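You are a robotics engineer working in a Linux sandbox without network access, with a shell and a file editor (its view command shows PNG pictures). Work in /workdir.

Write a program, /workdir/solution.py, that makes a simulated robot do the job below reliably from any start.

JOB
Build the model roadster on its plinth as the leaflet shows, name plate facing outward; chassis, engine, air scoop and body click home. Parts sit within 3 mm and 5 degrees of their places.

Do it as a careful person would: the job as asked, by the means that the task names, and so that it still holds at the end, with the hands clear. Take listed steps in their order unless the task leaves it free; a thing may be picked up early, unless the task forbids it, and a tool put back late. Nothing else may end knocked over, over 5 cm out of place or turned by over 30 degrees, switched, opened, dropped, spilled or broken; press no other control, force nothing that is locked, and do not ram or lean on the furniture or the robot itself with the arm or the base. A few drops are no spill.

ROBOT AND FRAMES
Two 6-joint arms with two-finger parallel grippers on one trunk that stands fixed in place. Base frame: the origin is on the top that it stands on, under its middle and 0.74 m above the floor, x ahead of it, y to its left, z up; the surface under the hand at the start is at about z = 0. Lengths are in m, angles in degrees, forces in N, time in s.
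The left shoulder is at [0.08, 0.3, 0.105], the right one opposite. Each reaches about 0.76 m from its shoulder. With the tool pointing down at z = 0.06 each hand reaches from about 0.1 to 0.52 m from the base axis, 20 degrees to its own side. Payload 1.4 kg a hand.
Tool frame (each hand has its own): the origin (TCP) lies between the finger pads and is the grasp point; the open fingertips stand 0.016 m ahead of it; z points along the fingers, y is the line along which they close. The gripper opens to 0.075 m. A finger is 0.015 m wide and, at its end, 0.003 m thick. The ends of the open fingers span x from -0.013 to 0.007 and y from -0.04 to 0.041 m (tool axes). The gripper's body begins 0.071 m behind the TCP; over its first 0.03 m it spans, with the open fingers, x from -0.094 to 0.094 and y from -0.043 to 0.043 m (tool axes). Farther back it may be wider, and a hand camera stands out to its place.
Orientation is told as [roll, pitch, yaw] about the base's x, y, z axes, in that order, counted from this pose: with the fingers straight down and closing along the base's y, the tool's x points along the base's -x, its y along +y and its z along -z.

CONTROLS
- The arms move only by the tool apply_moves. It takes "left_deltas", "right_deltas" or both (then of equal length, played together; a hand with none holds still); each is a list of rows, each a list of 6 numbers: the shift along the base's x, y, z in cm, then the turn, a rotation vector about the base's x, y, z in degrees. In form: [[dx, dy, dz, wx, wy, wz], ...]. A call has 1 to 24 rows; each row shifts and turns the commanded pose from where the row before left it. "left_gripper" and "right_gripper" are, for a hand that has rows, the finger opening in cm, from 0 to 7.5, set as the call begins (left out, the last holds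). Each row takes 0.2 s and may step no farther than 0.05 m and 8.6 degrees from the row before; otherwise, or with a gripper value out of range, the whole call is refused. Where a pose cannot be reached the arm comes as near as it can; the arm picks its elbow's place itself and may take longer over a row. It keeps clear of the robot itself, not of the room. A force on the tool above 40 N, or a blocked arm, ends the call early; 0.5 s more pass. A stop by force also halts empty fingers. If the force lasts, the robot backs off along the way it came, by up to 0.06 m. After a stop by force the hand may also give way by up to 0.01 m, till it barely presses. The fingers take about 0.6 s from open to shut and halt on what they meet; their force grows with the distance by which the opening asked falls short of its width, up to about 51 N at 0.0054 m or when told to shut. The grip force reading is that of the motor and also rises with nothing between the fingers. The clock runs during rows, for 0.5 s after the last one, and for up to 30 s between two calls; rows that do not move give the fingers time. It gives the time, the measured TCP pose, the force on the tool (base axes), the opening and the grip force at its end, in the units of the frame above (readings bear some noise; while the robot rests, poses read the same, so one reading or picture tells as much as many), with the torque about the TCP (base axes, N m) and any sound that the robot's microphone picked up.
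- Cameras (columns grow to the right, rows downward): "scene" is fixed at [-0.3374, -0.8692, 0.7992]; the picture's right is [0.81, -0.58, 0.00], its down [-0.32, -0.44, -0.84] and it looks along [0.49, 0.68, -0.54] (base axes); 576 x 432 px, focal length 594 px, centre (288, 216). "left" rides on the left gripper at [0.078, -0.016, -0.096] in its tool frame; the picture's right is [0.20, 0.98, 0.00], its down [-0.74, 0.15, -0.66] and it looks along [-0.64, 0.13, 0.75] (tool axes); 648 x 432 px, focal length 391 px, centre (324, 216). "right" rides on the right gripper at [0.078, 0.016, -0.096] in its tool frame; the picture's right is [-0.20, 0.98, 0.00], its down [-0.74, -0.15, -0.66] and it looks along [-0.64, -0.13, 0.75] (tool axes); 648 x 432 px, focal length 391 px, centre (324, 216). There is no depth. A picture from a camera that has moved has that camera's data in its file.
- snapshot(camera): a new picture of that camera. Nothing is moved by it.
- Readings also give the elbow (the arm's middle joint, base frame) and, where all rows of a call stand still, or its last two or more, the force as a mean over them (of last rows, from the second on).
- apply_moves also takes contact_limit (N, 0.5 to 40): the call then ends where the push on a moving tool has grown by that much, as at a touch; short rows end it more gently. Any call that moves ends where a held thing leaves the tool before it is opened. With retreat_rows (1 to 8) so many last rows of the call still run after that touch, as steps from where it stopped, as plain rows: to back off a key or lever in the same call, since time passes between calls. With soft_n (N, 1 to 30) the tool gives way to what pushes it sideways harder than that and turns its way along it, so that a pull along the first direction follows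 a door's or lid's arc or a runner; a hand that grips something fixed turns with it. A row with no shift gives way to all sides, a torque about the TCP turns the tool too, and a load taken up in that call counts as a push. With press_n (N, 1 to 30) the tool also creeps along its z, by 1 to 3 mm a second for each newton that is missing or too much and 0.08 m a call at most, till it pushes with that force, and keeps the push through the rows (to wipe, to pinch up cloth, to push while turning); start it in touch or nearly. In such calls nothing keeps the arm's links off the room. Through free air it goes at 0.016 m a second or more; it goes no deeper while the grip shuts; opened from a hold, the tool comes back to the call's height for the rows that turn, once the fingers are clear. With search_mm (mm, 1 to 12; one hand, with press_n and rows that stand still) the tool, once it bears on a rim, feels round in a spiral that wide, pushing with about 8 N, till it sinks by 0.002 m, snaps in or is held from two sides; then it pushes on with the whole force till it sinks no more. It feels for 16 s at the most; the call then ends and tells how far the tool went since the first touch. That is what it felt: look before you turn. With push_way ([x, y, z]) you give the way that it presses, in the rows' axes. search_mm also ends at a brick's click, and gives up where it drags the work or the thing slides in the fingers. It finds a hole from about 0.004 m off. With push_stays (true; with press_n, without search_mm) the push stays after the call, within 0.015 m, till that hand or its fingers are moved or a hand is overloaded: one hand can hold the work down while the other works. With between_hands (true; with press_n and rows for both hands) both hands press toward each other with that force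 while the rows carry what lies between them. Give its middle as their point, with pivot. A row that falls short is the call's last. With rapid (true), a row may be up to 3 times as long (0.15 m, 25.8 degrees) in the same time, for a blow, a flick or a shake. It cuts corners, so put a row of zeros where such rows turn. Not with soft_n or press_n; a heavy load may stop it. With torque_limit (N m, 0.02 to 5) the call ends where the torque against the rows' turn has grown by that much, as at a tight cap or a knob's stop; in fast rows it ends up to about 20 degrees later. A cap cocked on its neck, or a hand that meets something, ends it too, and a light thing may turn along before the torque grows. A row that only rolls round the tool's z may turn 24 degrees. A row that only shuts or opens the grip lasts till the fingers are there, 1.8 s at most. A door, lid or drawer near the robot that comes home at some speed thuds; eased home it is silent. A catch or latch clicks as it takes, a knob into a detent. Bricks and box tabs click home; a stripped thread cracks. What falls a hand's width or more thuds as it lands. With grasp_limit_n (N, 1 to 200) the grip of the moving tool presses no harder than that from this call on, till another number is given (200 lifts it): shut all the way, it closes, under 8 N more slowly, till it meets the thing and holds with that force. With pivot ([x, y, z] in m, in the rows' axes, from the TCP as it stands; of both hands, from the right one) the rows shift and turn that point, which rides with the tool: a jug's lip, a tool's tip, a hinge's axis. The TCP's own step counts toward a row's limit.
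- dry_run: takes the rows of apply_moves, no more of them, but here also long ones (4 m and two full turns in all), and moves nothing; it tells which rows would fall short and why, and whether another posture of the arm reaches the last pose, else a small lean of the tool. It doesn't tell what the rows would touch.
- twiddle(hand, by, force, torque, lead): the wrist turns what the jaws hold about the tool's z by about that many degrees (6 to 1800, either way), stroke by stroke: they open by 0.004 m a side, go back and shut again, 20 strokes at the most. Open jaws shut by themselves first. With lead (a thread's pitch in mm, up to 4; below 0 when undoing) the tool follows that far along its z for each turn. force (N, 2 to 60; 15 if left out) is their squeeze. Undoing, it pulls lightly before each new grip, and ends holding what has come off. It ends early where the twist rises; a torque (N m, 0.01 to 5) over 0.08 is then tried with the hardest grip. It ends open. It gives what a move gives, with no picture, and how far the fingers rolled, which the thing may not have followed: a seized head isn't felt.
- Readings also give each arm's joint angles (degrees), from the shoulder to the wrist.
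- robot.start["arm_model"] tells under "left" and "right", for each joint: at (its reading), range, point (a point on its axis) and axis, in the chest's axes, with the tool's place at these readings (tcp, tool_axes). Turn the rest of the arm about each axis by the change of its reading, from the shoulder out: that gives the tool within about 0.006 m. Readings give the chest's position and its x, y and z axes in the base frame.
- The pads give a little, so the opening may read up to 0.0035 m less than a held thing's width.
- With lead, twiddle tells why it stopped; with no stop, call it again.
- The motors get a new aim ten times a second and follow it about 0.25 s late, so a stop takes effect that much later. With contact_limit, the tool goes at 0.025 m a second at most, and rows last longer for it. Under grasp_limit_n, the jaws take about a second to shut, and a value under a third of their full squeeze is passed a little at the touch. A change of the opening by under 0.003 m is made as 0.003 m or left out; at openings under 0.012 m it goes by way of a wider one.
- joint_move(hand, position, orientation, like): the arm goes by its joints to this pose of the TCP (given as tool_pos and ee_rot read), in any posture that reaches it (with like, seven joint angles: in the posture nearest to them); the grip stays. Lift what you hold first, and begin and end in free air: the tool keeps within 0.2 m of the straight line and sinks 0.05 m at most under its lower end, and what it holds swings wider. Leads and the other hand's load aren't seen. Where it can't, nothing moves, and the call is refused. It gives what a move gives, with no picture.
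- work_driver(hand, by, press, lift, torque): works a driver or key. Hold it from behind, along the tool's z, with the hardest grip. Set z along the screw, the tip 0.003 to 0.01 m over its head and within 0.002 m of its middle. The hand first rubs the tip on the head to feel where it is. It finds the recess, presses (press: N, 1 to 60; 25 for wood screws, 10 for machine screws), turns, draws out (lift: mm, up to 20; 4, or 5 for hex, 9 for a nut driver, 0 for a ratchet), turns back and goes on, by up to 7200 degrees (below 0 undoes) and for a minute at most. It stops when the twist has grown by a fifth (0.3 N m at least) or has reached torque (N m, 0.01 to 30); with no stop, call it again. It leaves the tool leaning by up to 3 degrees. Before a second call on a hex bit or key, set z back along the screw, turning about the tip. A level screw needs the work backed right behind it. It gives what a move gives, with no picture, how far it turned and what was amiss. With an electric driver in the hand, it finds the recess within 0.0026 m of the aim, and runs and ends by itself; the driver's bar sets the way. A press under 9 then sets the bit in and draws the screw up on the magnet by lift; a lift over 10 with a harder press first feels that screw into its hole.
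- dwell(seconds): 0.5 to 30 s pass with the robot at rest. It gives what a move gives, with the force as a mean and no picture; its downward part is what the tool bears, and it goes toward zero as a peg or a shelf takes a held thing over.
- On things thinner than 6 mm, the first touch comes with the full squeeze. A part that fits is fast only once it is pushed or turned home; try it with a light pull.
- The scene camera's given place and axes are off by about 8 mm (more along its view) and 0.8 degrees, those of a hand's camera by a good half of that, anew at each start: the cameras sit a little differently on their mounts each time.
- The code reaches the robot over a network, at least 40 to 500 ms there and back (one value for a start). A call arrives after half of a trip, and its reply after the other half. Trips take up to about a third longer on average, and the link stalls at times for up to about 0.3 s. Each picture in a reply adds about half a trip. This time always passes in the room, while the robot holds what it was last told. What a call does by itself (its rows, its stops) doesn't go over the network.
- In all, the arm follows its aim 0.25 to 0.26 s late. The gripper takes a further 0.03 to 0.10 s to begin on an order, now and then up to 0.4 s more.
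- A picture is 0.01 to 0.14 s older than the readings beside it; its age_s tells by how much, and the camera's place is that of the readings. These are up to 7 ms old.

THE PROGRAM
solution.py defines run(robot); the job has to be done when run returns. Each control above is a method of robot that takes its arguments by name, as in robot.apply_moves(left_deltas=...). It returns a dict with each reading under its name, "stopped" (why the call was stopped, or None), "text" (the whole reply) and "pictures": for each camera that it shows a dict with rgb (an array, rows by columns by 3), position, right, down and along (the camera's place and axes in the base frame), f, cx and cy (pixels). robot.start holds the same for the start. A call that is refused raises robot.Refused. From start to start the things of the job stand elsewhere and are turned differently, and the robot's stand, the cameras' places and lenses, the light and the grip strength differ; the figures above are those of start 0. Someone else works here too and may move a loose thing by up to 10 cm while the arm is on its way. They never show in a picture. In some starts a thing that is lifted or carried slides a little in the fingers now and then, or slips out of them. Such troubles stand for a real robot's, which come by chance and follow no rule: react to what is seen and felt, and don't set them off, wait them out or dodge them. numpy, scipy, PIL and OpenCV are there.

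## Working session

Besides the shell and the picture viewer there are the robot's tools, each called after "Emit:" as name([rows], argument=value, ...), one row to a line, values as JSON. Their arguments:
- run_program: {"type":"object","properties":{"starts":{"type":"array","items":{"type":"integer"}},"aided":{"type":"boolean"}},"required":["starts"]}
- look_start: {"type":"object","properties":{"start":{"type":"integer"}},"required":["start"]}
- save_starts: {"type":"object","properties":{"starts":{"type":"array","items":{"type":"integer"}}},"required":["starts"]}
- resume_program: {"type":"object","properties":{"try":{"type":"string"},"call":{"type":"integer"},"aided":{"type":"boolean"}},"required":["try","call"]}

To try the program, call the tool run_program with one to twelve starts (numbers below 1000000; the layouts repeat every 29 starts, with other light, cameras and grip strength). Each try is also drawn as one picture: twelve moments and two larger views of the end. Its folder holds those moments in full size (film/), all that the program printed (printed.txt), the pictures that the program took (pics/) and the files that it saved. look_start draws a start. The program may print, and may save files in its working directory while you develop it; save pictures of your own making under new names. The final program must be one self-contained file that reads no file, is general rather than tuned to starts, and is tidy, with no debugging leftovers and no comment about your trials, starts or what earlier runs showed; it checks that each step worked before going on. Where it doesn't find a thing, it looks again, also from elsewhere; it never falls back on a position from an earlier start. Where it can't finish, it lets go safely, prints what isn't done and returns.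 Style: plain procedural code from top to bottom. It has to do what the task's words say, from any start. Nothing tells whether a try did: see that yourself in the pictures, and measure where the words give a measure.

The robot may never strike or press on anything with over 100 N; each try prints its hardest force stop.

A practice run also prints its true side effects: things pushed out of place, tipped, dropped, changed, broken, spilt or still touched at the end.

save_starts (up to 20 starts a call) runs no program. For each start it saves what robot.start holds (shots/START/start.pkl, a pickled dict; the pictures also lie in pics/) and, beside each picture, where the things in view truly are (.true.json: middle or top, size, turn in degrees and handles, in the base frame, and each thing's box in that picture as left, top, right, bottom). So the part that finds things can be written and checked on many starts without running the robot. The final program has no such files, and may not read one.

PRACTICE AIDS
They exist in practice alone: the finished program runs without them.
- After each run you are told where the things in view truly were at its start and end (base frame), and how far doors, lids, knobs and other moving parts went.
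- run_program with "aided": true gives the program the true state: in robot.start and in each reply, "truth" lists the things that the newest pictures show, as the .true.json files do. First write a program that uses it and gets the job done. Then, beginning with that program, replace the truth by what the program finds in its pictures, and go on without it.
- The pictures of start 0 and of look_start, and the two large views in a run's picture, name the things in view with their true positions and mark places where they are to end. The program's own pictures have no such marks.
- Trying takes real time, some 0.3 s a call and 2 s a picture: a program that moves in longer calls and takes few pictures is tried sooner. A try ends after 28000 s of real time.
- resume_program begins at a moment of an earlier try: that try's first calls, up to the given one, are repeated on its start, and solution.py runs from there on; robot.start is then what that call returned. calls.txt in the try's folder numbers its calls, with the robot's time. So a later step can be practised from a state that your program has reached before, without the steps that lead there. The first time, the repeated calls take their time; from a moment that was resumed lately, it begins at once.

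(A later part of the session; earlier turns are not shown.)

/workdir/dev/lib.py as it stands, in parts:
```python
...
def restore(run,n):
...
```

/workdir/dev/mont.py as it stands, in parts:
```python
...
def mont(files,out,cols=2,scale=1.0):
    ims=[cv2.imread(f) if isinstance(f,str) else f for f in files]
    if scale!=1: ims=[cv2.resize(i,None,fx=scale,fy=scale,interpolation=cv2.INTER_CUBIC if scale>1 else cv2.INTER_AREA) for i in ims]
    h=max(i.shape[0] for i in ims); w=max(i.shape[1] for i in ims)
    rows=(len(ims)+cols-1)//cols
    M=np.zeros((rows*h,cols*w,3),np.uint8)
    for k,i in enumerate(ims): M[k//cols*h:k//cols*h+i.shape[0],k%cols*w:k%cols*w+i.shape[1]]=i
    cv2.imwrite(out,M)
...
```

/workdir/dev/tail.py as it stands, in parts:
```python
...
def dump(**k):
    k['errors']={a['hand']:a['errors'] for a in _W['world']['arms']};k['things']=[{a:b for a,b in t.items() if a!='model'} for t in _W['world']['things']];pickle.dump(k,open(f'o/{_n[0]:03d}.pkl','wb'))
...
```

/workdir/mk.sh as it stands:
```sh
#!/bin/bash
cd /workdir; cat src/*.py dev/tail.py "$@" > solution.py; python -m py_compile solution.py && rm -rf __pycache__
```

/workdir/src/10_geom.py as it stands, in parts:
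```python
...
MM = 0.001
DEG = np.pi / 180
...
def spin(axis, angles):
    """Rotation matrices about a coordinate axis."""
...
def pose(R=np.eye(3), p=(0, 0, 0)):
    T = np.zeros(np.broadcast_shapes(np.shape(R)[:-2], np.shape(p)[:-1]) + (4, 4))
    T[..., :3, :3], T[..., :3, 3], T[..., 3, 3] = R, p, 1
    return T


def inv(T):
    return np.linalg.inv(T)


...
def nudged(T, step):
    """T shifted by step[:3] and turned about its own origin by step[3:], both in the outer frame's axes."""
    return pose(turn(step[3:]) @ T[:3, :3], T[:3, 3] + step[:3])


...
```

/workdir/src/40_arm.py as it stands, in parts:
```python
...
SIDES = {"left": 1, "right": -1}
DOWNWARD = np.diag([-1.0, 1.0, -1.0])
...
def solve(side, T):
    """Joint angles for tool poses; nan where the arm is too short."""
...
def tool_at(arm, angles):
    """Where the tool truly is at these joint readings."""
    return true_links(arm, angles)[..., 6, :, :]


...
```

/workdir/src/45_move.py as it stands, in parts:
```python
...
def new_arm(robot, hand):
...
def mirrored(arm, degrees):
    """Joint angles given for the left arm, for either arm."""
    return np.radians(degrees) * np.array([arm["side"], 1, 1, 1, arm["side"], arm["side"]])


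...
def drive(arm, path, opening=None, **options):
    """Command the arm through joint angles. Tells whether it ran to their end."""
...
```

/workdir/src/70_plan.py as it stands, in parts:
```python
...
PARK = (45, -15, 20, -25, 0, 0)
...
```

```bash
cd /workdir && grep -n "" runs/017_start9/log.txt | cut -c1-190 | sed -n '95,260p'
```

```text
95:[333 55s]   down 0 0 [ 1.4 -1.6  2.7 -0.6 -0.4  0.1] 10.1
96:[334 55s]   down 3 0 [ 0.3 -1.4 -1.1  0.3  0.4  0. ] 10.1
97:[335 55s]   down 6 0 [-0.2 -1.8 -1.8  0.2  0.4 -0.1] 10.1
98:[336 55s]   down 1 0 [-0.1 -2.3 -1.1 -0.   0.2 -0.1] 10.1
99:[341 55s]   refit plinth #48 0.65 [ 0.3  0.4  0.3  0.2 -0.  -0.1]
100:[341 55s]   check #49 [0.7300000190734863, 0.6000000238418579] [-0.2 -0.2 -0.4  1.3  1.8  0.4]
101:[341 55s] DONE radiator
102:[351 57s] inspect air scoop #50 [295. 162.  13.] yaw 143 up [-0.0, -0.0, 1.0] [(0.92, 0), (0.82, 179), (0.81, 178), (0.8, 178)] 3.0
103:[351 58s] PLAN air scoop left final width 22 tilt 7 7 cost 1.0
104:[353 58s]   refit air scoop #51 0.6 [-1.3 -0.2  0.1  0.3 -0.2  0.2]
105:[359 58s]   gripped 21.1 of 22.2 [ 0.8  0.1 -0.1 -0.1 -0.1 -0.1]
106:[362 58s]   load #52 0.72 [-0.2  0.1  0.2 -0.2  4.7  0.3]
107:[367 58s]   load #53 0.84 [-0.1 -0.1  0.1 -0.   0.4  0.1]
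108:[367 59s]   refit plinth #54 0.65 [-0.6 -0.7 -0.3  0.2 -0.  -0.1]
109:[370 59s]   load #55 0.76 [-0.   0.1  0.1 -0.2 -0.1  0.3]
110:[370 59s]   refit plinth #56 0.63 [ 0.6  0.2 -0.3 -0.1  0.   0.2]
111:[375 59s]   hover [ 1.1  0.5  7.2  0.  -0.1  0.1]
112:[376 59s]   down 0 0 [ 0.4 -1.5  3.9 -0.2 -0.2 -0.1] 21.1
113:[377 59s]   down 3 0 [ 0.3 -1.2  2.8 -0.1  0.2  0. ] 21.1
114:[378 59s]   down 3 4 [ 0.1 -1.3  1.3  0.3  0.2 -0.5] 21.1
115:[379 59s]   down 7 0 [-0.8 -1.6  0.2  0.1  0.1 -0.3] 21.1
116:[380 59s]   down 12 0 [-1.1 -1.2 -1.   0.2  0.2 -0.1] 21.1
117:[381 59s]   down 17 0 [-2.  -1.7 -1.7  0.1  0.1 -0.2] 21.1
118:[382 59s]    !! ['heard: snap'] None
119:[382 59s]   down 22 0 [-1.7 -1.2 -3.3  0.5  0.  -0.2] 21.1
120:[383 59s]   down 1 0 [ 0.7 -1.1 -0.5  0.3 -0.5  0.1] 21.1
121:[387 59s] DONE air scoop
122:[398 62s] inspect seat #57 [ 400. -181.   19.] yaw 11 up [0.01, -0.34, 0.94] [(1.37, 0), (1.0, 13), (0.88, 25), (0.61, 178)] 2.6
123:[398 65s] PLAN seat right ('lay-by', (array([ 221., -142.,   16.]), 'yaw', -134, 'up', [0.0, 0.0, 1.0])) width 7 tilt 5 14 cost 6.4
124:[401 65s]   refit seat #58 0.58 [ 0.9 -0.8 -0.  -0.   0.2  1.4]
125:[407 65s]   gripped 6.0 of 7.0 [-0.2  1.3 -1.  -0.2 -0.   0. ]
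126:[410 65s]   load #59 0.61 [ 0.3 -0.   0.2 -0.1 -0.9  0.1]
127:[413 65s]   load #60 0.74 [ 0.6 -0.  -0.4 -0.2 -0.7 -0. ]
128:[430 67s] inspect seat #61 [ 223. -145.   16.] yaw -134 up [0.0, -0.0, 1.0] [(1.32, 0), (0.85, 17), (0.7, 178), (0.18, 178)] 2.9
129:[430 67s] PLAN seat right final width 7 tilt 15 15 cost 1.0
130:[435 68s]   refit seat #62 0.5 [-0.9  0.5 -0.   0.  -0.2  2.4]
131:[446 71s] inspect seat #63 [ 221. -145.   17.] yaw -133 up [-0.0, 0.0, 1.0] [(1.45, 0), (0.91, 177), (0.66, 24), (0.65, 35)] 2.7
132:[446 72s] PLAN seat right final width 7 tilt 14 15 cost 1.0
133:[449 72s]   refit seat #64 0.68 [ 0.3  1.2 -0.2  0.4 -0.1  0.2]
134:[455 73s]   gripped 6.0 of 7.0 [-0.2  1.2 -0.1  0.1 -0.1 -0. ]
135:[458 73s]   load #65 0.8 [-0.5  0.2  0.3 -0.  -0.3 -0. ]
136:[463 73s]   load #66 0.64 [ 0.7 -0.1 -0.4 -0.3 -1.7  0.1]
137:[463 73s]   refit plinth #67 0.59 [ 0.2 -1.   0.4 -0.1  0.2 -0.3]
138:[465 73s]   load #68 0.63 [ 0.1 -0.1 -0.1 -0.1  0.   0. ]
139:[465 73s]   refit plinth #69 0.59 [-0.4  0.7 -0.2  0.1  0.1  0.3]
140:[469 73s]   hover [-0.2  0.2  7.8 -0.   0.  -0.1]
141:[470 73s]   down 0 0 [-0.5  0.5  0.5 -0.1 -0.   0.1] 6.0
142:[471 73s]   down 3 0 [-0.5 -0.2  0.  -0.1  0.1  0. ] 6.0
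143:[472 73s]   down 6 0 [ 0.2 -0.7 -0.5  0.1 -0.1 -0.1] 6.0
144:[473 73s]   down 1 0 [-0.5  0.4  0.3  0.2 -0.1  0.1] 6.0
145:[478 74s]   refit plinth #70 0.55 [ 1.  -1.   0.4 -0.2 -0.1 -0.4]
146:[478 74s]   check #71 [0.5799999833106995, 0.5699999928474426] [ 0.4 -0.5  0.8  0.5 -0.7 -0.3]
147:[478 74s] DONE seat
148:[488 76s] inspect seat #72 [ 487. -230.   22.] yaw 129 up [0.01, -0.01, 1.0] [(1.41, 0), (0.81, 28), (0.81, 178), (0.65, 48)] 2.4
149:[488 76s] PLAN seat right final width 7 tilt 15 14 cost 1.3
150:[490 76s]   refit seat #73 0.72 [ 0.4  0.5  0.  -0.3 -0.2  0.3]
151:[497 76s]   gripped 6.0 of 7.0 [-1.3 -0.4 -1.3 -0.2 -0.2  0.1]
152:[500 77s]   load #74 0.77 [ 1.   0.1 -0.2 -0.  -1.8 -0. ]
153:[505 77s]   load #75 0.73 [ 0.4 -0.1 -0.7 -0.2  1.  -0.1]
154:[505 77s]   refit plinth #76 0.57 [-1.5  0.8 -0.3 -0.3  0.3  0.5]
155:[509 78s]   load #77 0.61 [-0.   0.2 -0.1 -0.2  0.2 -0.1]
156:[509 78s]   refit plinth #78 0.53 [ 0.6 -0.8  0.2  0.1 -0.2 -0.5]
157:[514 78s]   hover [ 1.   0.5  8.4  0.3 -0.1 -0.3]
158:[515 78s]   down 0 0 [ 0.9  1.2  7.4  0.5 -0.7  0.2] 6.0
159:[516 78s]   down 3 0 [ 1.5  0.2  7.6  0.1 -0.2  0. ] 6.0
160:[517 78s]   down 3 4 [ 4.8  2.9  6.4  0.9 -0.1  0.1] 6.0
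161:[518 78s]   down 2 7 [ 6.4  3.1  6.6  0.3  0.4 -0.2] 6.0
162:[519 78s]   down 7 4 [ 6.4  1.8  4.1 -0.1  0.6 -0.3] 6.0
163:[520 78s]   down 1 0 [ 6.8  1.3  5.   0.4  0.  -0.3] 6.0
164:[525 78s]   load #79 0.72 [ 0.3 -0.1 -0.4 -0.2 -0.1 -0.2]
165:[525 78s]   refit plinth #80 0.53 [ 0.7 -0.2 -0.4  0.2  0.  -0.2]
166:[530 78s]   hover [ 0.2 -0.8  8.9 -0.  -0.  -0. ]
167:[531 78s]   down 0 0 [-0.2  0.3  5.3  0.2 -0.2  0.1] 6.0
168:[532 78s]   down 3 0 [ 0.3 -0.4  4.8  0.3 -0.   0.1] 6.0
169:[533 78s]   down 3 4 [-0.3 -0.2  0.   0.3  1.  -0. ] 6.0
170:[534 78s]   down 6 0 [-0.2  0.  -0.5  0.2  0.8  0. ] 6.0
171:[535 78s]   down 1 0 [-0.1 -0.   0.4  0.4  0.4 -0.1] 6.0
172:[540 79s]   refit plinth #81 0.54 [-0.1  0.2  0.6 -0.  -0.   0.2]
173:[540 79s]   check #82 [0.6399999856948853, 0.5799999833106995] [ 0.6  1.  -0.6  3.2  0.1 -0.3]
174:[540 79s] DONE seat
175:[550 81s] inspect body #83 [ 288. -275.   23.] yaw -179 up [0.0, 0.0, 1.0] [(1.31, 0), (0.74, 179), (0.65, 179), (0.61, 178)] 2.9
176:[550 81s] PLAN body right final width 58 tilt 14 14 cost 1.1
177:[552 81s]   refit body #84 0.69 [ 1.4 -0.2 -0.6 -0.1  0.4  0.2]
178:[558 82s]   gripped 57.4 of 57.6 [ 0.2  0.  -0.4  0.  -0.   0.2]
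179:[561 82s]   load #85 0.64 [ 0.1 -0.1 -0.7 -0.  -0.3  0.1]
180:[566 82s]   load #86 0.68 [ 0.2  0.  -0.3  0.2  0.2  0.2]
181:[566 82s]   refit plinth #87 0.6 [ 0.6  0.1 -0.1  0.5  0.3  0.4]
182:[570 83s]   load #88 0.67 [-0.   0.   0.1 -0.1  0.  -0. ]
183:[570 83s]   refit plinth #89 0.53 [ 0.2  1.  -0.1  0.9 -0.2 -0.2]
184:[574 83s]   load #90 0.66 [ 0. -0.  0. -0. -0.  0.]
185:[574 83s]   refit plinth #91 0.56 [ 0.8 -1.2 -1.2  0.3  0.1 -0.1]
186:[579 83s]   hover [ 4.8  2.4 25.4  1.8 -2.4  0.3]
187:[580 83s]   down 0 0 [ 4.9  4.6 24.7  2.3 -3.2  0.1] 57.4
188:[581 83s]   down 3 0 [ 6.4  3.3 26.8  0.3 -1.1  0.1] 57.4
189:[582 83s]   down 3 4 [ 7.9  2.7 26.9 -0.  -0.6  0.2] 57.4
190:[583 83s]   down 2 7 [10.1  0.4 27.4  0.  -0.5 -0.3] 57.4
191:[584 83s]   down 7 4 [11.6 -2.3 25.9 -0.7 -0.6  0.2] 57.4
192:[585 83s]   down 1 0 [12.2 -2.6 27.6  0.1 -0.5  0.1] 57.4
193:[590 83s]   load #92 0.66 [-0.   0.  -0.  -0.1 -0.2  0. ]
194:[590 84s]   refit plinth #93 0.5 [ 0.1  0.9  0.2  0.4 -0.1  0.1]
195:[595 84s]   hover [ 6.2  1.1 24.5  1.2 -3.1 -0.1]
196:[596 84s]   down 0 0 [ 7.6  1.5 24.1  1.7 -3.7  0.1] 57.4
197:[597 84s]   down 3 0 [ 8.5 -1.1 26.3 -0.3 -1.4 -0.1] 57.4
198:[598 84s]   down 3 4 [10.1 -1.9 26.7 -0.1 -0.6  0. ] 57.4
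199:[599 84s]   down 2 7 [12.  -4.1 27.2  0.1 -0.5 -0.3] 57.4
200:[600 84s]   down 7 4 [13.6 -6.5 25.8 -0.5 -0.6  0.2] 57.4
201:[601 84s]   down 1 0 [14.  -7.2 27.1  0.1 -0.6  0.2] 57.4
202:[606 84s]   load #94 0.66 [ 0.  -0.  -0.   0.  -0.1  0. ]
203:[606 84s]   refit plinth #95 0.57 [-1.9  1.   0.3 -0.2 -0.1 -0.2]
204:[611 84s]   hover [ 7.7  1.  23.8  1.1 -3.1 -0.1]
205:[612 84s]   down 0 0 [ 8.4  2.7 23.1  1.3 -3.6 -0.3] 57.4
206:[613 84s]   down 3 0 [10.9  0.6 25.5 -0.7 -1.4  0. ] 57.4
207:[614 84s]   down 3 4 [12.5 -0.  26.7 -0.  -0.3 -0. ] 57.4
208:[615 84s]   down 2 7 [16.7 -2.2 26.7 -0.4 -0.5 -0.3] 57.4
209:[616 84s]   down 7 4 [18.3 -4.8 25.6 -0.7 -0.4  0.2] 57.4
210:[617 84s]   down 7 0 [19.2 -5.2 25.3 -0.7 -0.5  0.2] 57.4
211:[618 84s]   down 12 0 [18.9 -6.1 24.1 -0.3 -0.7  0.3] 57.4
212:[619 84s]   down 17 0 [19.2 -6.2 23.  -0.4 -0.8  0.3] 57.4
213:[620 84s]   down 1 0 [20.3 -5.9 26.2  0.3 -1.   0.2] 57.4
214:[625 84s]   load #96 0.67 [ 0.  -0.   0.   0.1 -0.1  0. ]
215:[625 85s]   refit plinth #97 0.52 [ 1.1 -0.5 -0.4 -0.3  0.2  0.3]
216:[630 85s]   hover [ 8.1  0.4 24.6  0.9 -3.2 -0.2]
217:[631 85s]   down 0 0 [ 8.9  1.3 23.8  1.7 -4.  -0.1] 57.4
218:[632 85s]   down 3 0 [11.5 -0.8 26.1 -0.5 -1.5 -0.1] 57.4
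219:[633 85s]   down 3 4 [13.2 -1.8 26.8  0.  -0.5  0.1] 57.4
220:[634 85s]   down 2 7 [16.6 -4.8 26.9  0.  -0.8 -0.1] 57.4
221:[635 85s]   down 7 4 [18.6 -7.  25.8 -0.4 -0.7  0.1] 57.4
222:[636 85s]   down 7 0 [19.  -7.6 25.7 -0.3 -0.7  0.1] 57.4
223:[637 85s]   down 12 0 [19.  -8.2 24.8 -0.5 -0.4  0.4] 57.4
224:[638 85s]   down 17 0 [19.1 -8.2 23.7 -0.5 -0.6  0.4] 57.4
225:[639 85s]   down 1 0 [19.7 -7.4 26.7 -0.1 -0.9  0.3] 57.4
226:[644 85s]   load #98 0.67 [ 0.   0.  -0.   0.  -0.1 -0. ]
227:[644 85s]   refit plinth #99 0.47 [ 0.2  0.2 -0.2 -0.4  0.   0. ]
228:[649 85s]   hover [ 7.1  1.1 24.5  1.2 -3.2 -0.2]
229:[650 85s]   down 0 0 [ 6.7  3.1 23.8  1.5 -3.8 -0. ] 57.4
230:[651 85s]   down 3 0 [ 9.8  0.9 26.3 -0.3 -1.2 -0.2] 57.4
231:[652 85s]   down 3 4 [10.8  1.2 26.8 -0.  -0.5  0. ] 57.4
232:[653 85s]   down 2 7 [13.6 -1.4 27.3 -0.3 -0.4 -0.1] 57.4
233:[654 85s]   down 7 4 [15.4 -3.3 26.2 -0.7 -0.4  0.1] 57.4
234:[655 85s]   down 7 0 [15.4 -3.6 26.  -0.5 -0.7  0.1] 57.4
235:[656 85s]   down 12 0 [14.9 -3.7 24.7 -0.4 -0.6  0.2] 57.4
236:[657 85s]   down 17 0 [15.4 -4.  23.6 -0.5 -0.9  0.2] 57.4
237:[658 85s]   down 1 0 [15.9 -4.1 26.6 -0.  -1.1  0.1] 57.4
238:[663 85s]   load #100 0.67 [-0.  -0.   0.  -0.1 -0.   0. ]
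239:[663 86s]   refit plinth #101 0.48 [ 0.1 -0.3 -0.2  0.   0.1  0.2]
240:[668 86s]   hover [ 7.9  0.8 24.9  1.1 -2.9 -0.4]
241:[669 86s]   down 0 0 [ 8.3  2.  24.2  1.5 -3.4 -0. ] 57.4
242:[670 86s]   down 3 0 [10.6  0.3 26.4 -0.4 -1.2 -0.1] 57.4
243:[671 86s]   down 3 4 [11.3  1.  27.3 -0.3 -0.3 -0.1] 57.4
244:[672 86s]   down 2 7 [15.   1.6 27.6  0.1 -0.6 -0.3] 57.4
245:[673 86s]   down 7 4 [16.3  0.7 26.3 -0.8 -0.4 -0.2] 57.4
246:[674 86s]   down 7 0 [16.8 -0.  26.2 -0.7 -0.5 -0.2] 57.4
247:[675 86s]   down 12 0 [16.7 -0.2 24.9 -0.7 -0.6 -0. ] 57.4
248:[676 86s]   down 17 0 [17.  -0.6 23.6 -0.8 -0.5  0.2] 57.4
249:[677 86s]   down 1 0 [17.5 -0.3 27.2 -0.  -0.7  0. ] 57.4
250:[682 86s]   load #102 0.66 [ 0.1  0.  -0.1 -0.1 -0.1 -0. ]
251:[682 86s]   refit plinth #103 0.5 [ 0.6 -0.8 -0.1 -0.5  0.1  0.2]
252:[687 86s]   hover [ 7.3  4.1 25.5  1.7 -3.2  0.1]
253:[688 86s]   down 0 0 [ 8.9  3.6 24.7  2.1 -3.6 -0.3] 57.4
254:[689 86s]   down 3 0 [10.7  2.9 26.9 -0.6 -0.8  0.2] 57.4
255:[690 86s]   down 3 4 [12.3  3.2 27.5 -0.6 -0.2 -0.1] 57.4
256:[691 86s]   down 2 7 [15.3  3.5 28.1 -0.3 -0.  -0.1] 57.4
257:[692 86s]   down 7 4 [16.3  3.2 26.6 -1.2 -0.2  0. ] 57.4
258:[693 86s]   down 7 0 [17.2  2.9 26.8 -1.1 -0.2 -0.1] 57.4
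259:[694 86s]   down 12 0 [17.5  2.6 25.4 -1.3  0.  -0. ] 57.4
260:[695 86s]   down 17 0 [17.9  2.2 24.6 -1.3 -0.4  0.2] 57.4
```

```bash
cd /workdir/dev && cat mont.py; python -c "
from mont import mont
import cv2
r='/workdir/runs/017_start9/o/'
mont([cv2.imread(r+'%03d.jpg'%k) for k in (70,71,81,82,87,88,89,90,91)],'/tmp/a.jpg',3)"
```

```text
import sys,cv2,numpy as np
def mont(files,out,cols=2,scale=1.0):
    ims=[cv2.imread(f) if isinstance(f,str) else f for f in files]
    if scale!=1: ims=[cv2.resize(i,None,fx=scale,fy=scale,interpolation=cv2.INTER_CUBIC if scale>1 else cv2.INTER_AREA) for i in ims]
    h=max(i.shape[0] for i in ims); w=max(i.shape[1] for i in ims)
    rows=(len(ims)+cols-1)//cols
    M=np.zeros((rows*h,cols*w,3),np.uint8)
    for k,i in enumerate(ims): M[k//cols*h:k//cols*h+i.shape[0],k%cols*w:k%cols*w+i.shape[1]]=i
    cv2.imwrite(out,M)
if __name__=='__main__':
    mont(sys.argv[4:],sys.argv[1],int(sys.argv[2]),float(sys.argv[3]))
```

View /tmp/a.jpg

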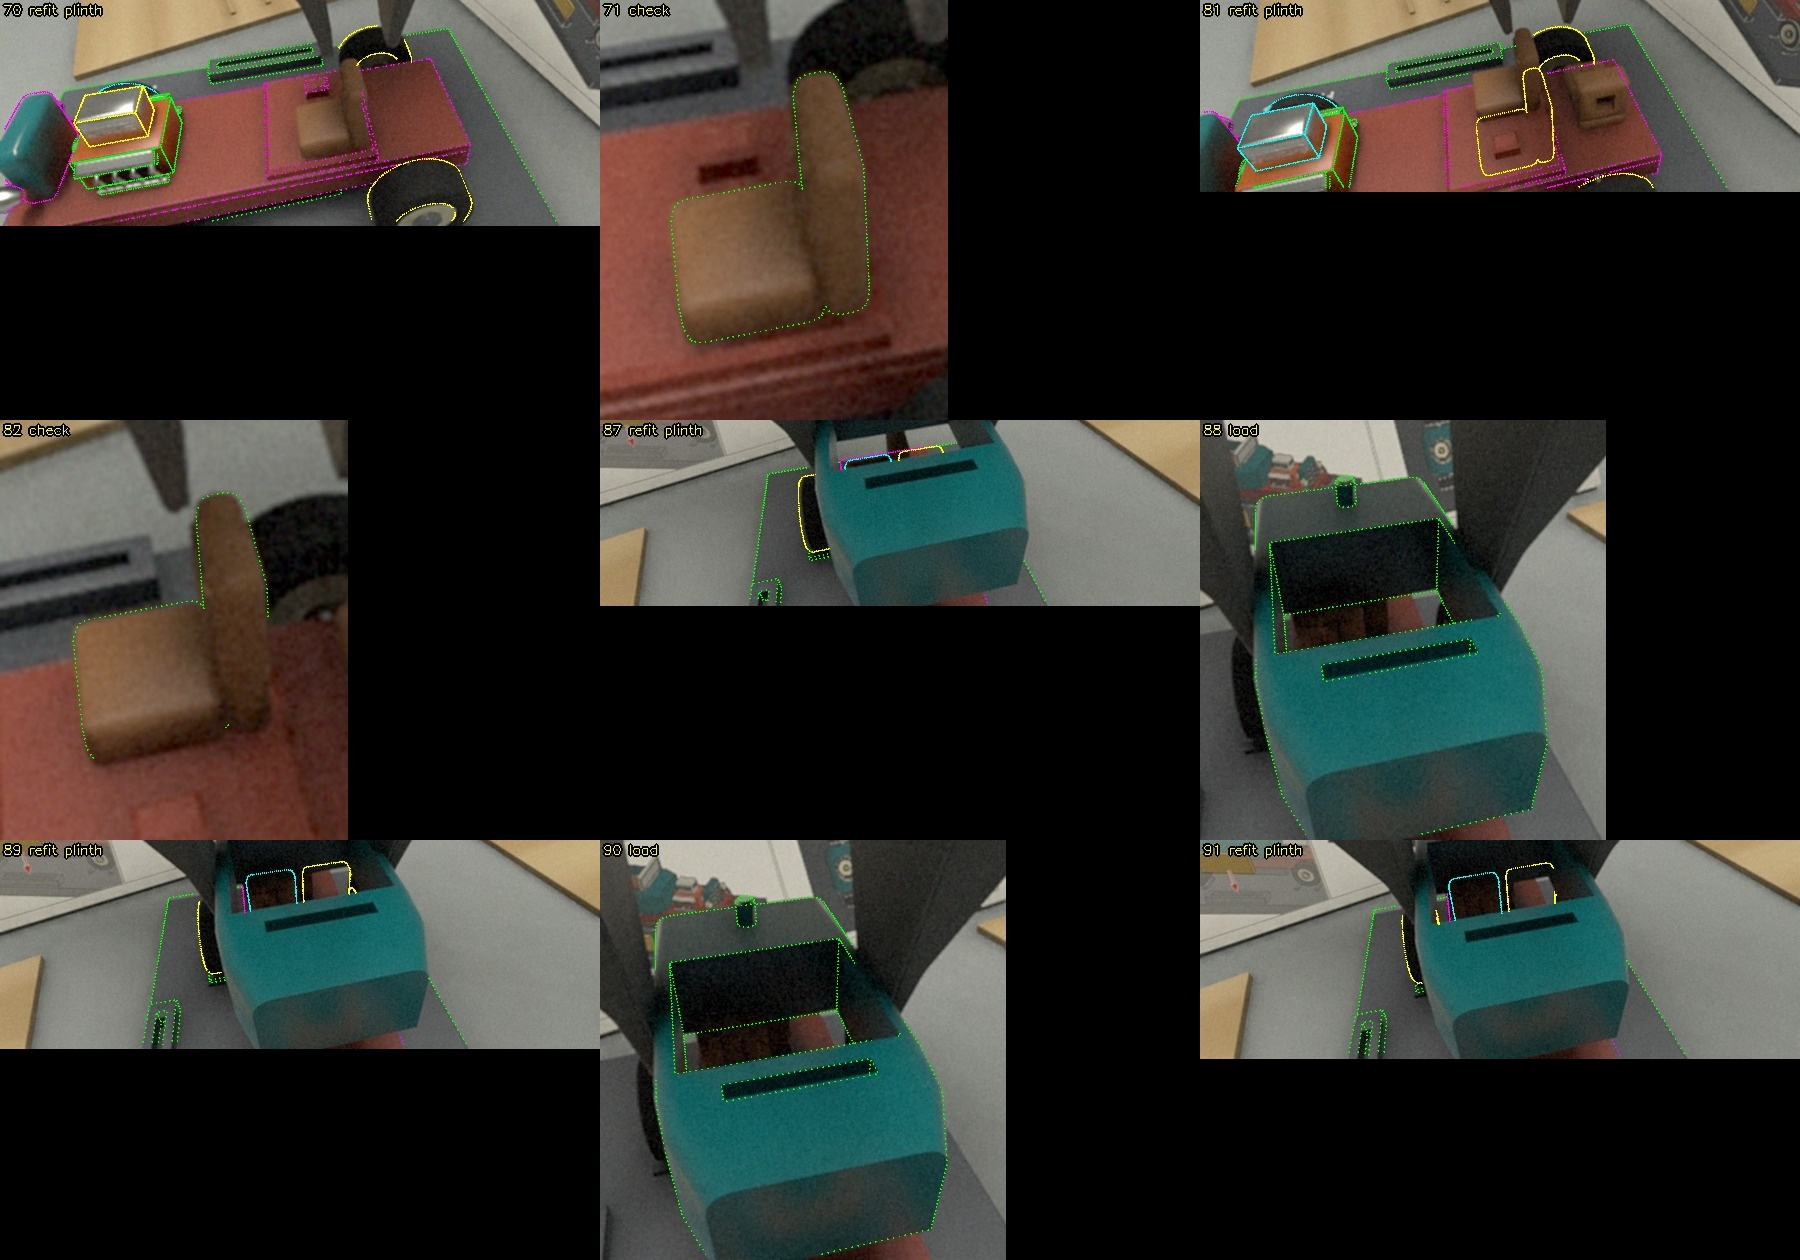

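```bash
cd /workdir/dev && python -c "
from mont import mont
import cv2
r='/workdir/runs/017_start9/o/'
mont([cv2.imread(r+'%03d.jpg'%k) for k in (76,78,80,81)],'/tmp/a.jpg',2,1.3)"; cd ..; grep -n -B8 -A3 "^\[.*survey" runs/017_start6/log.txt | cut -c1-170 | sed -n 5,22p;  grep -n -B8 -A1 "^\[.*survey" runs/017_start9/log.txt | cut -c1-170 | sed -n 3,14p
```

```text
--
36-[128 26s] inspect chassis #19 [276. 286.  18.] yaw 117 up [-0.0, 0.01, 1.0] [(2.0, 0), (0.98, 179), (0.67, 179), (0.66, 179)] 3.0
37-[128 27s] PLAN chassis left final width 50 tilt 0 0 cost 2.8
38-[130 27s]   refit chassis #20 0.74 [ 1.   0.9  0.6  0.5  0.1 -0.4]
39-[136 27s]   gripped 49.5 of 49.8 [ 0.4 -0.2 -0.7  0.1 -0.3  0. ]
40-[139 27s]   load #21 0.74 [ 1.5  0.  -0.7  0.4  0.4 -0.3]
41-[145 28s]   load #22 0.4 [-0.3 -0.   3.5  0.  -1.8  0.5]
42-[145 28s]   refit plinth #23 0.72 [ 0.8 -0.3 -1.   0.4 -0.3 -0.3]
43-[148 28s]   load #24 0.39 [-0.2 -0.1  3.3 -0.1 -1.7  0.3]
44:[191 36s] survey [('chass', 378, 341), ('coach', 370, -198), ('plint', 367, 60), ('leafl', 614, 41), ('chass', 280, 283), ('body', 282, -143), ('engin', 487, 397), ('r
45-[200 38s] inspect chassis #25 [280. 283.  18.] yaw 117 up [-0.0, -0.0, 1.0] [(2.04, 0), (1.06, 179), (0.55, 179), (0.45, 179)] 2.9
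46-[200 39s] PLAN chassis left final width 50 tilt 0 0 cost 2.3
47-[204 39s]   refit chassis #26 0.74 [ 0.8  0.   0.5  0.4  0.2 -0.4]
--
142-[377 47s]   down 3 4 [-3.6  0.2  6.1  0.5  0.2 -0.5] 34.0
143-[378 47s]   down 2 7 [-2.4 -1.   6.2  0.1 -0.3 -0.2] 34.0
144-[379 47s]   down 7 4 [-2.9 -0.5  5.3  0.1  0.  -0.4] 34.0
145-[380 47s]   down 7 0 [-3.1 -1.1  5.4 -0.  -0.3 -0.5] 34.0
--
58-[185 30s] inspect engine #28 [478. 324.  18.] yaw -5 up [0.01, 0.0, 1.0] [(2.11, 0), (1.89, 179), (1.26, 179), (1.11, 179)] 2.6
59-[185 30s] PLAN engine left final width 35 tilt 0 1 cost 0.9
60-[187 30s]   refit engine #29 0.67 [ 0.2  2.3  0.   0.6 -0.   0.7]
61-[194 30s]   gripped 34.1 of 35.0 [-0.5  1.8  1.2 -0.1  0.   0. ]
62-[197 31s]   load #30 0.71 [ 0.8 -0.2  0.3  0.2  1.8 -0.2]
63-[201 31s]   load #31 0.74 [ 0.7  0.  -0.7 -0.  -1.3 -0.4]
64-[201 31s]   refit plinth #32 0.44 [-1.4 -0.  -0.   0.3  1.1 -0.5]
65-[204 32s]   load #33 0.72 [-0.3 -0.   0.3  0.1  1.6  0. ]
66:[247 47s] survey [('chass', 375, 235), ('coach', 384, -306), ('plint', 360, 1), ('leafl', 618, -36), ('body', 289, -276), ('engin', 479, 326), ('radia', 470, 146), ('n
67-[255 49s] inspect engine #34 [478. 324.  18.] yaw -6 up [0.01, -0.0, 1.0] [(2.07, 0), (1.87, 179), (1.28, 179), (1.16, 178)] 2.6
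--
```

View /tmp/a.jpg

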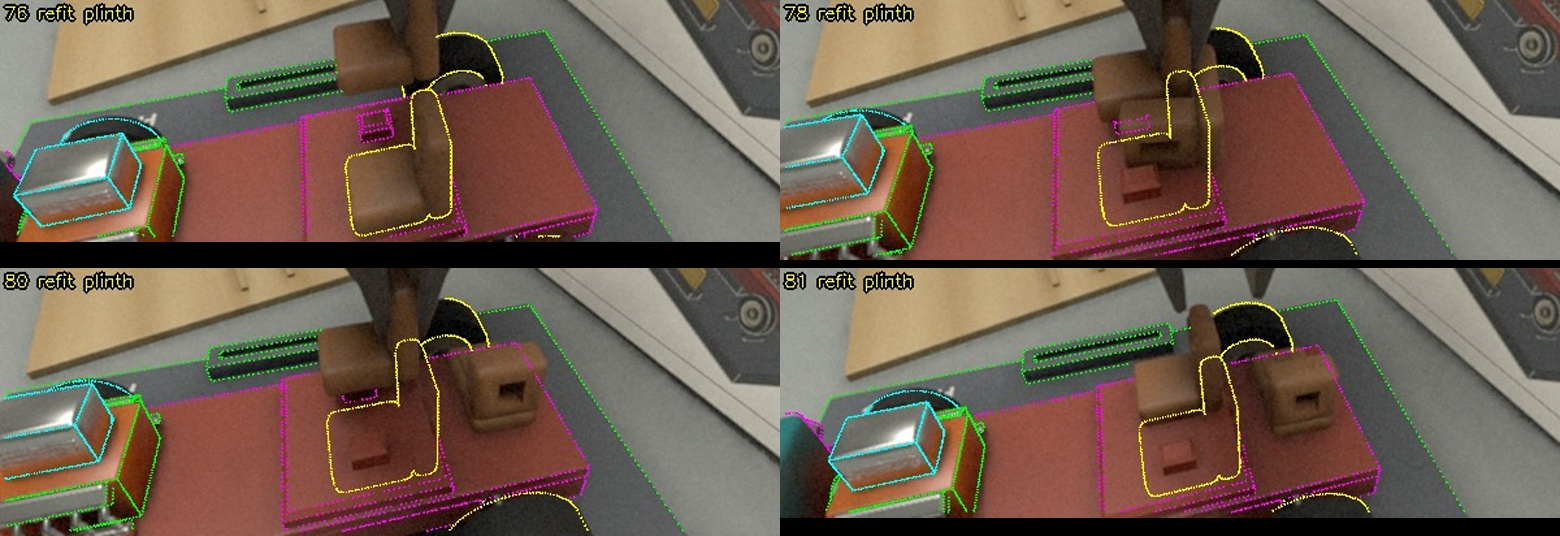

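```bash
cd /workdir/dev && cat > t1.py <<'E'
from lib import *
ims=[]
for n in (76,78):
    d,w,pics=restore('017_start9',n);p=pics[0]
    im=cv2.rotate((255*(p['rgb'][:,:,::-1]/255.)**.6).astype(np.uint8),cv2.ROTATE_180)
    ims.append(cv2.resize(im[120:400,200:500],None,fx=2.8,fy=2.8,interpolation=cv2.INTER_CUBIC))
    a=p['arm'];print(np.degrees(p['angles']),(inv(w['plinth']['pose'])@tool_at(a,p['angles'])).round(4))
mont(ims,'/tmp/a.jpg',2)
E
python t1.py; sed -n 498,512p ../runs/017_start9/calls.txt | cut -c1-260
```

```text
[ 40.624  41.073 -38.216 -14.872   9.742  32.8  ] [[-0.002  1.    -0.007 -0.04 ]
 [ 0.972  0.001 -0.234 -0.009]
 [-0.234 -0.007 -0.972  0.107]
 [ 0.     0.     0.     1.   ]]
[ 40.685  40.558 -32.469 -20.309  10.261  33.054] [[-0.001  1.    -0.007 -0.041]
 [ 0.969 -0.001 -0.248 -0.011]
 [-0.248 -0.007 -0.969  0.086]
 [ 0.     0.     0.     1.   ]]
498 970.2 s apply_moves
499 971.7 s apply_moves
500 972.0 s snapshot
501 976.4 s apply_moves
502 977.7 s apply_moves
503 978.7 s apply_moves
504 979.7 s apply_moves
505 980.0 s snapshot
506 982.6 s apply_moves
507 984.5 s apply_moves
508 985.4 s apply_moves
509 985.7 s snapshot
510 987.3 s apply_moves
511 988.4 s apply_moves
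512 989.4 s apply_moves
```

View /tmp/a.jpg

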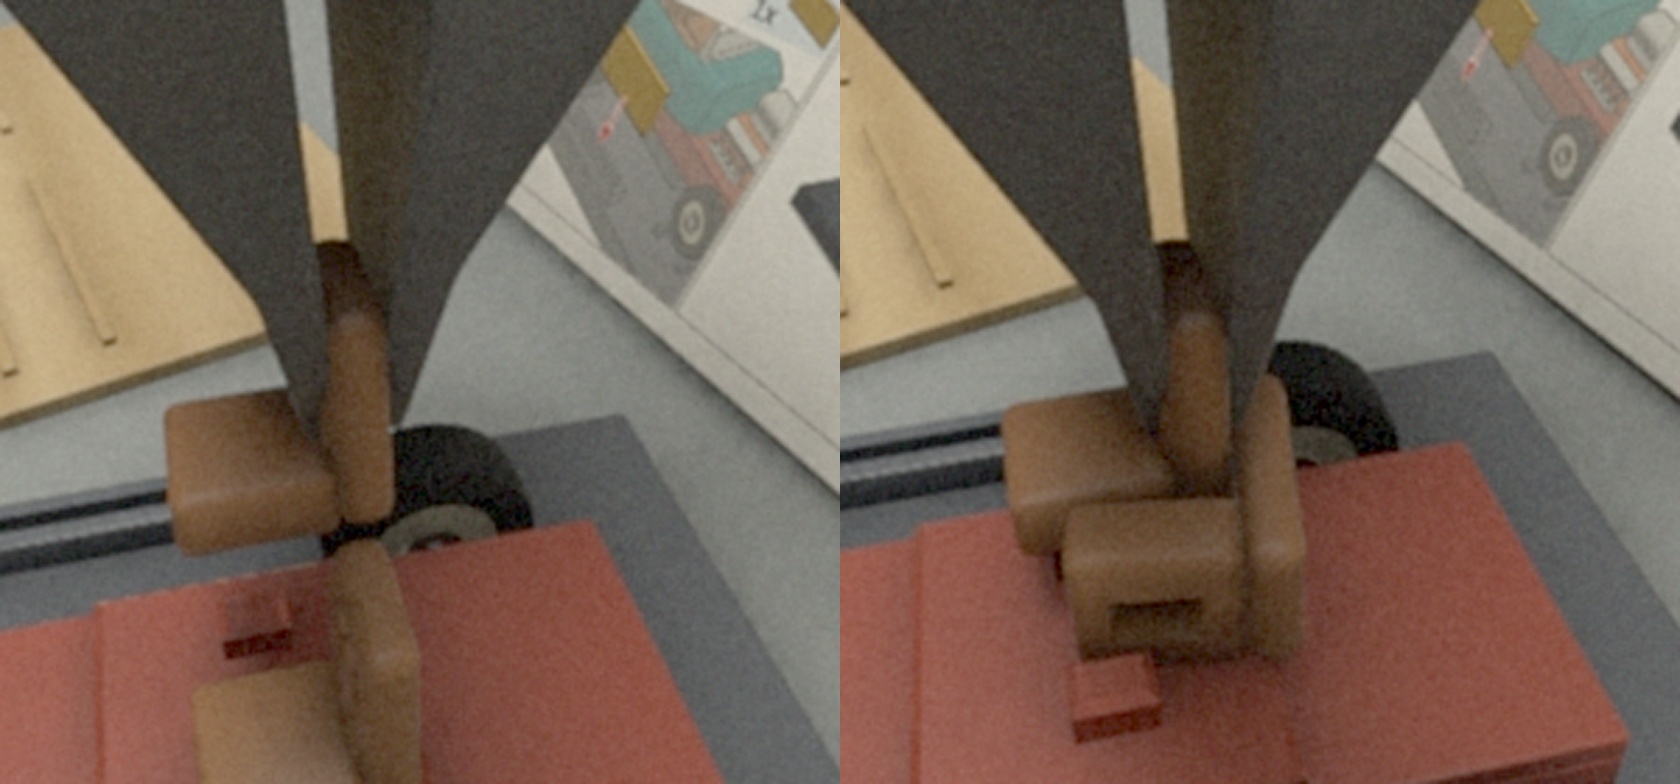

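```bash
cd /workdir && cat > dev/x_fric.py <<'E'

def run(robot):
    rng=np.random.default_rng(3);rec=[]
    for hand in SIDES:
        arm=new_arm(robot,hand)
        for p,yaw in (((0.36,0.02*arm['side'],0.11),-40*arm['side']),((0.40,0.22*arm['side'],0.12),20*arm['side'])):
            T0=pose(spin(2,yaw*DEG)@spin(1,-8*DEG)@DOWNWARD,p);q0=solve(arm['side'],T0)
            drive(arm,[q0]*2)
            for k in range(45):
                size=[1,2,4,8][k%4]*MM
                q=solve(arm['side'],nudged(T0,np.r_[rng.normal(size=3)*size*(1,1,1.5),rng.normal(size=3)*.3*DEG]))
                n=[1,3,2,5,2][k%5];a0=arm['aim'];before=arm['angles']
                drive(arm,list(np.linspace(a0,q,n+1)[1:]));after=arm['angles']
                late=after
                if k%9==0:
                    drive(arm,[q]*3);late=arm['angles']
                rec.append((hand,p,k,n,a0,q,before,after,late))
        drive(arm,[mirrored(arm,PARK)]*2)
    pickle.dump(rec,open('rec.pkl','wb'))
E
./mk.sh dev/x_fric.py
```

```text
(no output)
```

Emit:
run_program(starts=[0,6])

```text
start 0: the program ran to its end; ended at 296 s after 206 calls; force stops 0; side effects: none; picture: runs/020_start0/film.png
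truly, at the start (base frame, m): model plinth middle [0.239, 0.018, 0.019], turned -114.0 degrees; thin-tyred axle middle [0.39, 0.371, 0.022], turned 114.0 degrees; fat-tyred axle middle [0.258, 0.206, 0.025], turned -101.0 degrees; model radiator middle [0.402, 0.144, 0.015], turned -93.0 degrees; bucket seat middle [0.39, 0.035, 0.016], turned -85.0 degrees; bucket seat middle [0.353, -0.25, 0.022], turned 96.0 degrees; spare wheel middle [0.317, -0.322, 0.015], turned -86.0 degrees; model windscreen middle [0.382, -0.197, 0.02], turned -176.0 degrees; name plate middle [0.388, -0.302, 0.019], turned -86.0 degrees; model chassis middle [0.226, 0.349, 0.019], turned 58.0 degrees; model engine middle [0.422, 0.233, 0.017], turned 173.0 degrees; air scoop middle [0.381, 0.289, 0.014], turned -132.0 degrees; roadster body middle [0.224, -0.238, 0.023], turned -169.0 degrees; chassis parts board middle [0.33, 0.29, 0.005], turned -90.0 degrees; coach parts board middle [0.308, -0.257, 0.008], turned -86.0 degrees; flannel middle [0.276, 0.55, 0.016], its own corners [[0.392, 0.6, 0.001], [0.328, 0.517, 0.001], [0.198, 0.481, 0.001], [0.202, 0.631, 0.001]], 33% lying open
truly, at the end (base frame, m): model plinth middle [0.239, 0.018, 0.019], turned -114.0 degrees; thin-tyred axle middle [0.39, 0.371, 0.022], turned 114.0 degrees; fat-tyred axle middle [0.258, 0.206, 0.025], turned -101.0 degrees; model radiator middle [0.402, 0.144, 0.015], turned -93.0 degrees; bucket seat middle [0.39, 0.035, 0.016], turned -85.0 degrees; bucket seat middle [0.353, -0.25, 0.022], turned 96.0 degrees; spare wheel middle [0.317, -0.322, 0.015], turned -86.0 degrees; model windscreen middle [0.382, -0.197, 0.02], turned -176.0 degrees; name plate middle [0.388, -0.302, 0.019], turned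 -86.0 degrees; model chassis middle [0.226, 0.349, 0.019], turned 58.0 degrees; model engine middle [0.422, 0.233, 0.017], turned 173.0 degrees; air scoop middle [0.381, 0.289, 0.014], turned -132.0 degrees; roadster body middle [0.224, -0.238, 0.023], turned -169.0 degrees; flannel middle [0.276, 0.55, 0.016], its own corners [[0.392, 0.6, 0.001], [0.328, 0.517, 0.001], [0.198, 0.481, 0.001], [0.202, 0.631, 0.001]], 33% lying open; chassis parts board middle [0.33, 0.29, 0.005], turned -90.0 degrees; coach parts board middle [0.308, -0.257, 0.008], turned -86.0 degrees

start 6: the program ran to its end; ended at 238 s after 206 calls; force stops 0; side effects: none; picture: runs/020_start6/film.png
truly, at the start (base frame, m): model plinth middle [0.371, 0.062, 0.019], turned 16.0 degrees; thin-tyred axle middle [0.387, 0.407, 0.022], turned -1.0 degrees; fat-tyred axle middle [0.384, 0.283, 0.025], turned -1.0 degrees; model radiator middle [0.391, 0.199, 0.015], turned -85.0 degrees; bucket seat middle [0.415, -0.079, 0.022], turned 98.0 degrees; bucket seat middle [0.409, -0.19, 0.022], turned 25.0 degrees; spare wheel middle [0.387, -0.26, 0.015], turned -85.0 degrees; model windscreen middle [0.45, -0.134, 0.02], turned -175.0 degrees; name plate middle [0.459, -0.239, 0.019], turned -85.0 degrees; model chassis middle [0.28, 0.288, 0.019], turned 118.0 degrees; model engine middle [0.489, 0.399, 0.017], turned -173.0 degrees; air scoop middle [0.486, 0.244, 0.014], turned 137.0 degrees; roadster body middle [0.289, -0.141, 0.023], turned -143.0 degrees; chassis parts board middle [0.38, 0.343, 0.005], turned -91.0 degrees; coach parts board middle [0.377, -0.195, 0.008], turned -85.0 degrees; roadster leaflet middle [0.613, 0.047, 0.133], turned -90.0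 degrees
truly, at the end (base frame, m): model plinth middle [0.371, 0.062, 0.019], turned 16.0 degrees; thin-tyred axle middle [0.387, 0.407, 0.022], turned -1.0 degrees; fat-tyred axle middle [0.384, 0.283, 0.025], turned -1.0 degrees; model radiator middle [0.391, 0.199, 0.015], turned -85.0 degrees; bucket seat middle [0.415, -0.079, 0.022], turned 98.0 degrees; bucket seat middle [0.409, -0.19, 0.022], turned 25.0 degrees; spare wheel middle [0.387, -0.26, 0.015], turned -85.0 degrees; model windscreen middle [0.45, -0.134, 0.02], turned -175.0 degrees; name plate middle [0.459, -0.239, 0.019], turned -85.0 degrees; model chassis middle [0.28, 0.288, 0.019], turned 118.0 degrees; model engine middle [0.489, 0.399, 0.017], turned -173.0 degrees; air scoop middle [0.486, 0.244, 0.014], turned 137.0 degrees; roadster body middle [0.289, -0.141, 0.023], turned -143.0 degrees; flannel middle [0.326, 0.6, 0.016], its own corners [[0.442, 0.65, 0.001], [0.378, 0.567, 0.001], [0.248, 0.531, 0.001], [0.252, 0.681, 0.001]], 33% lying open; chassis parts board middle [0.38, 0.343, 0.005], turned -91.0 degrees; orange t-shirt middle [0.115, -0.666, 0.026], its own corners (two of the hem, then the upper outer ends) [[0.026, -0.619, 0.002], [0.143, -0.737, 0.002], [0.162, -0.715, 0.016], [0.093, -0.592, 0.001]], the middle of its top edge [0.223, -0.73, 0.008], 20% lying open
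```

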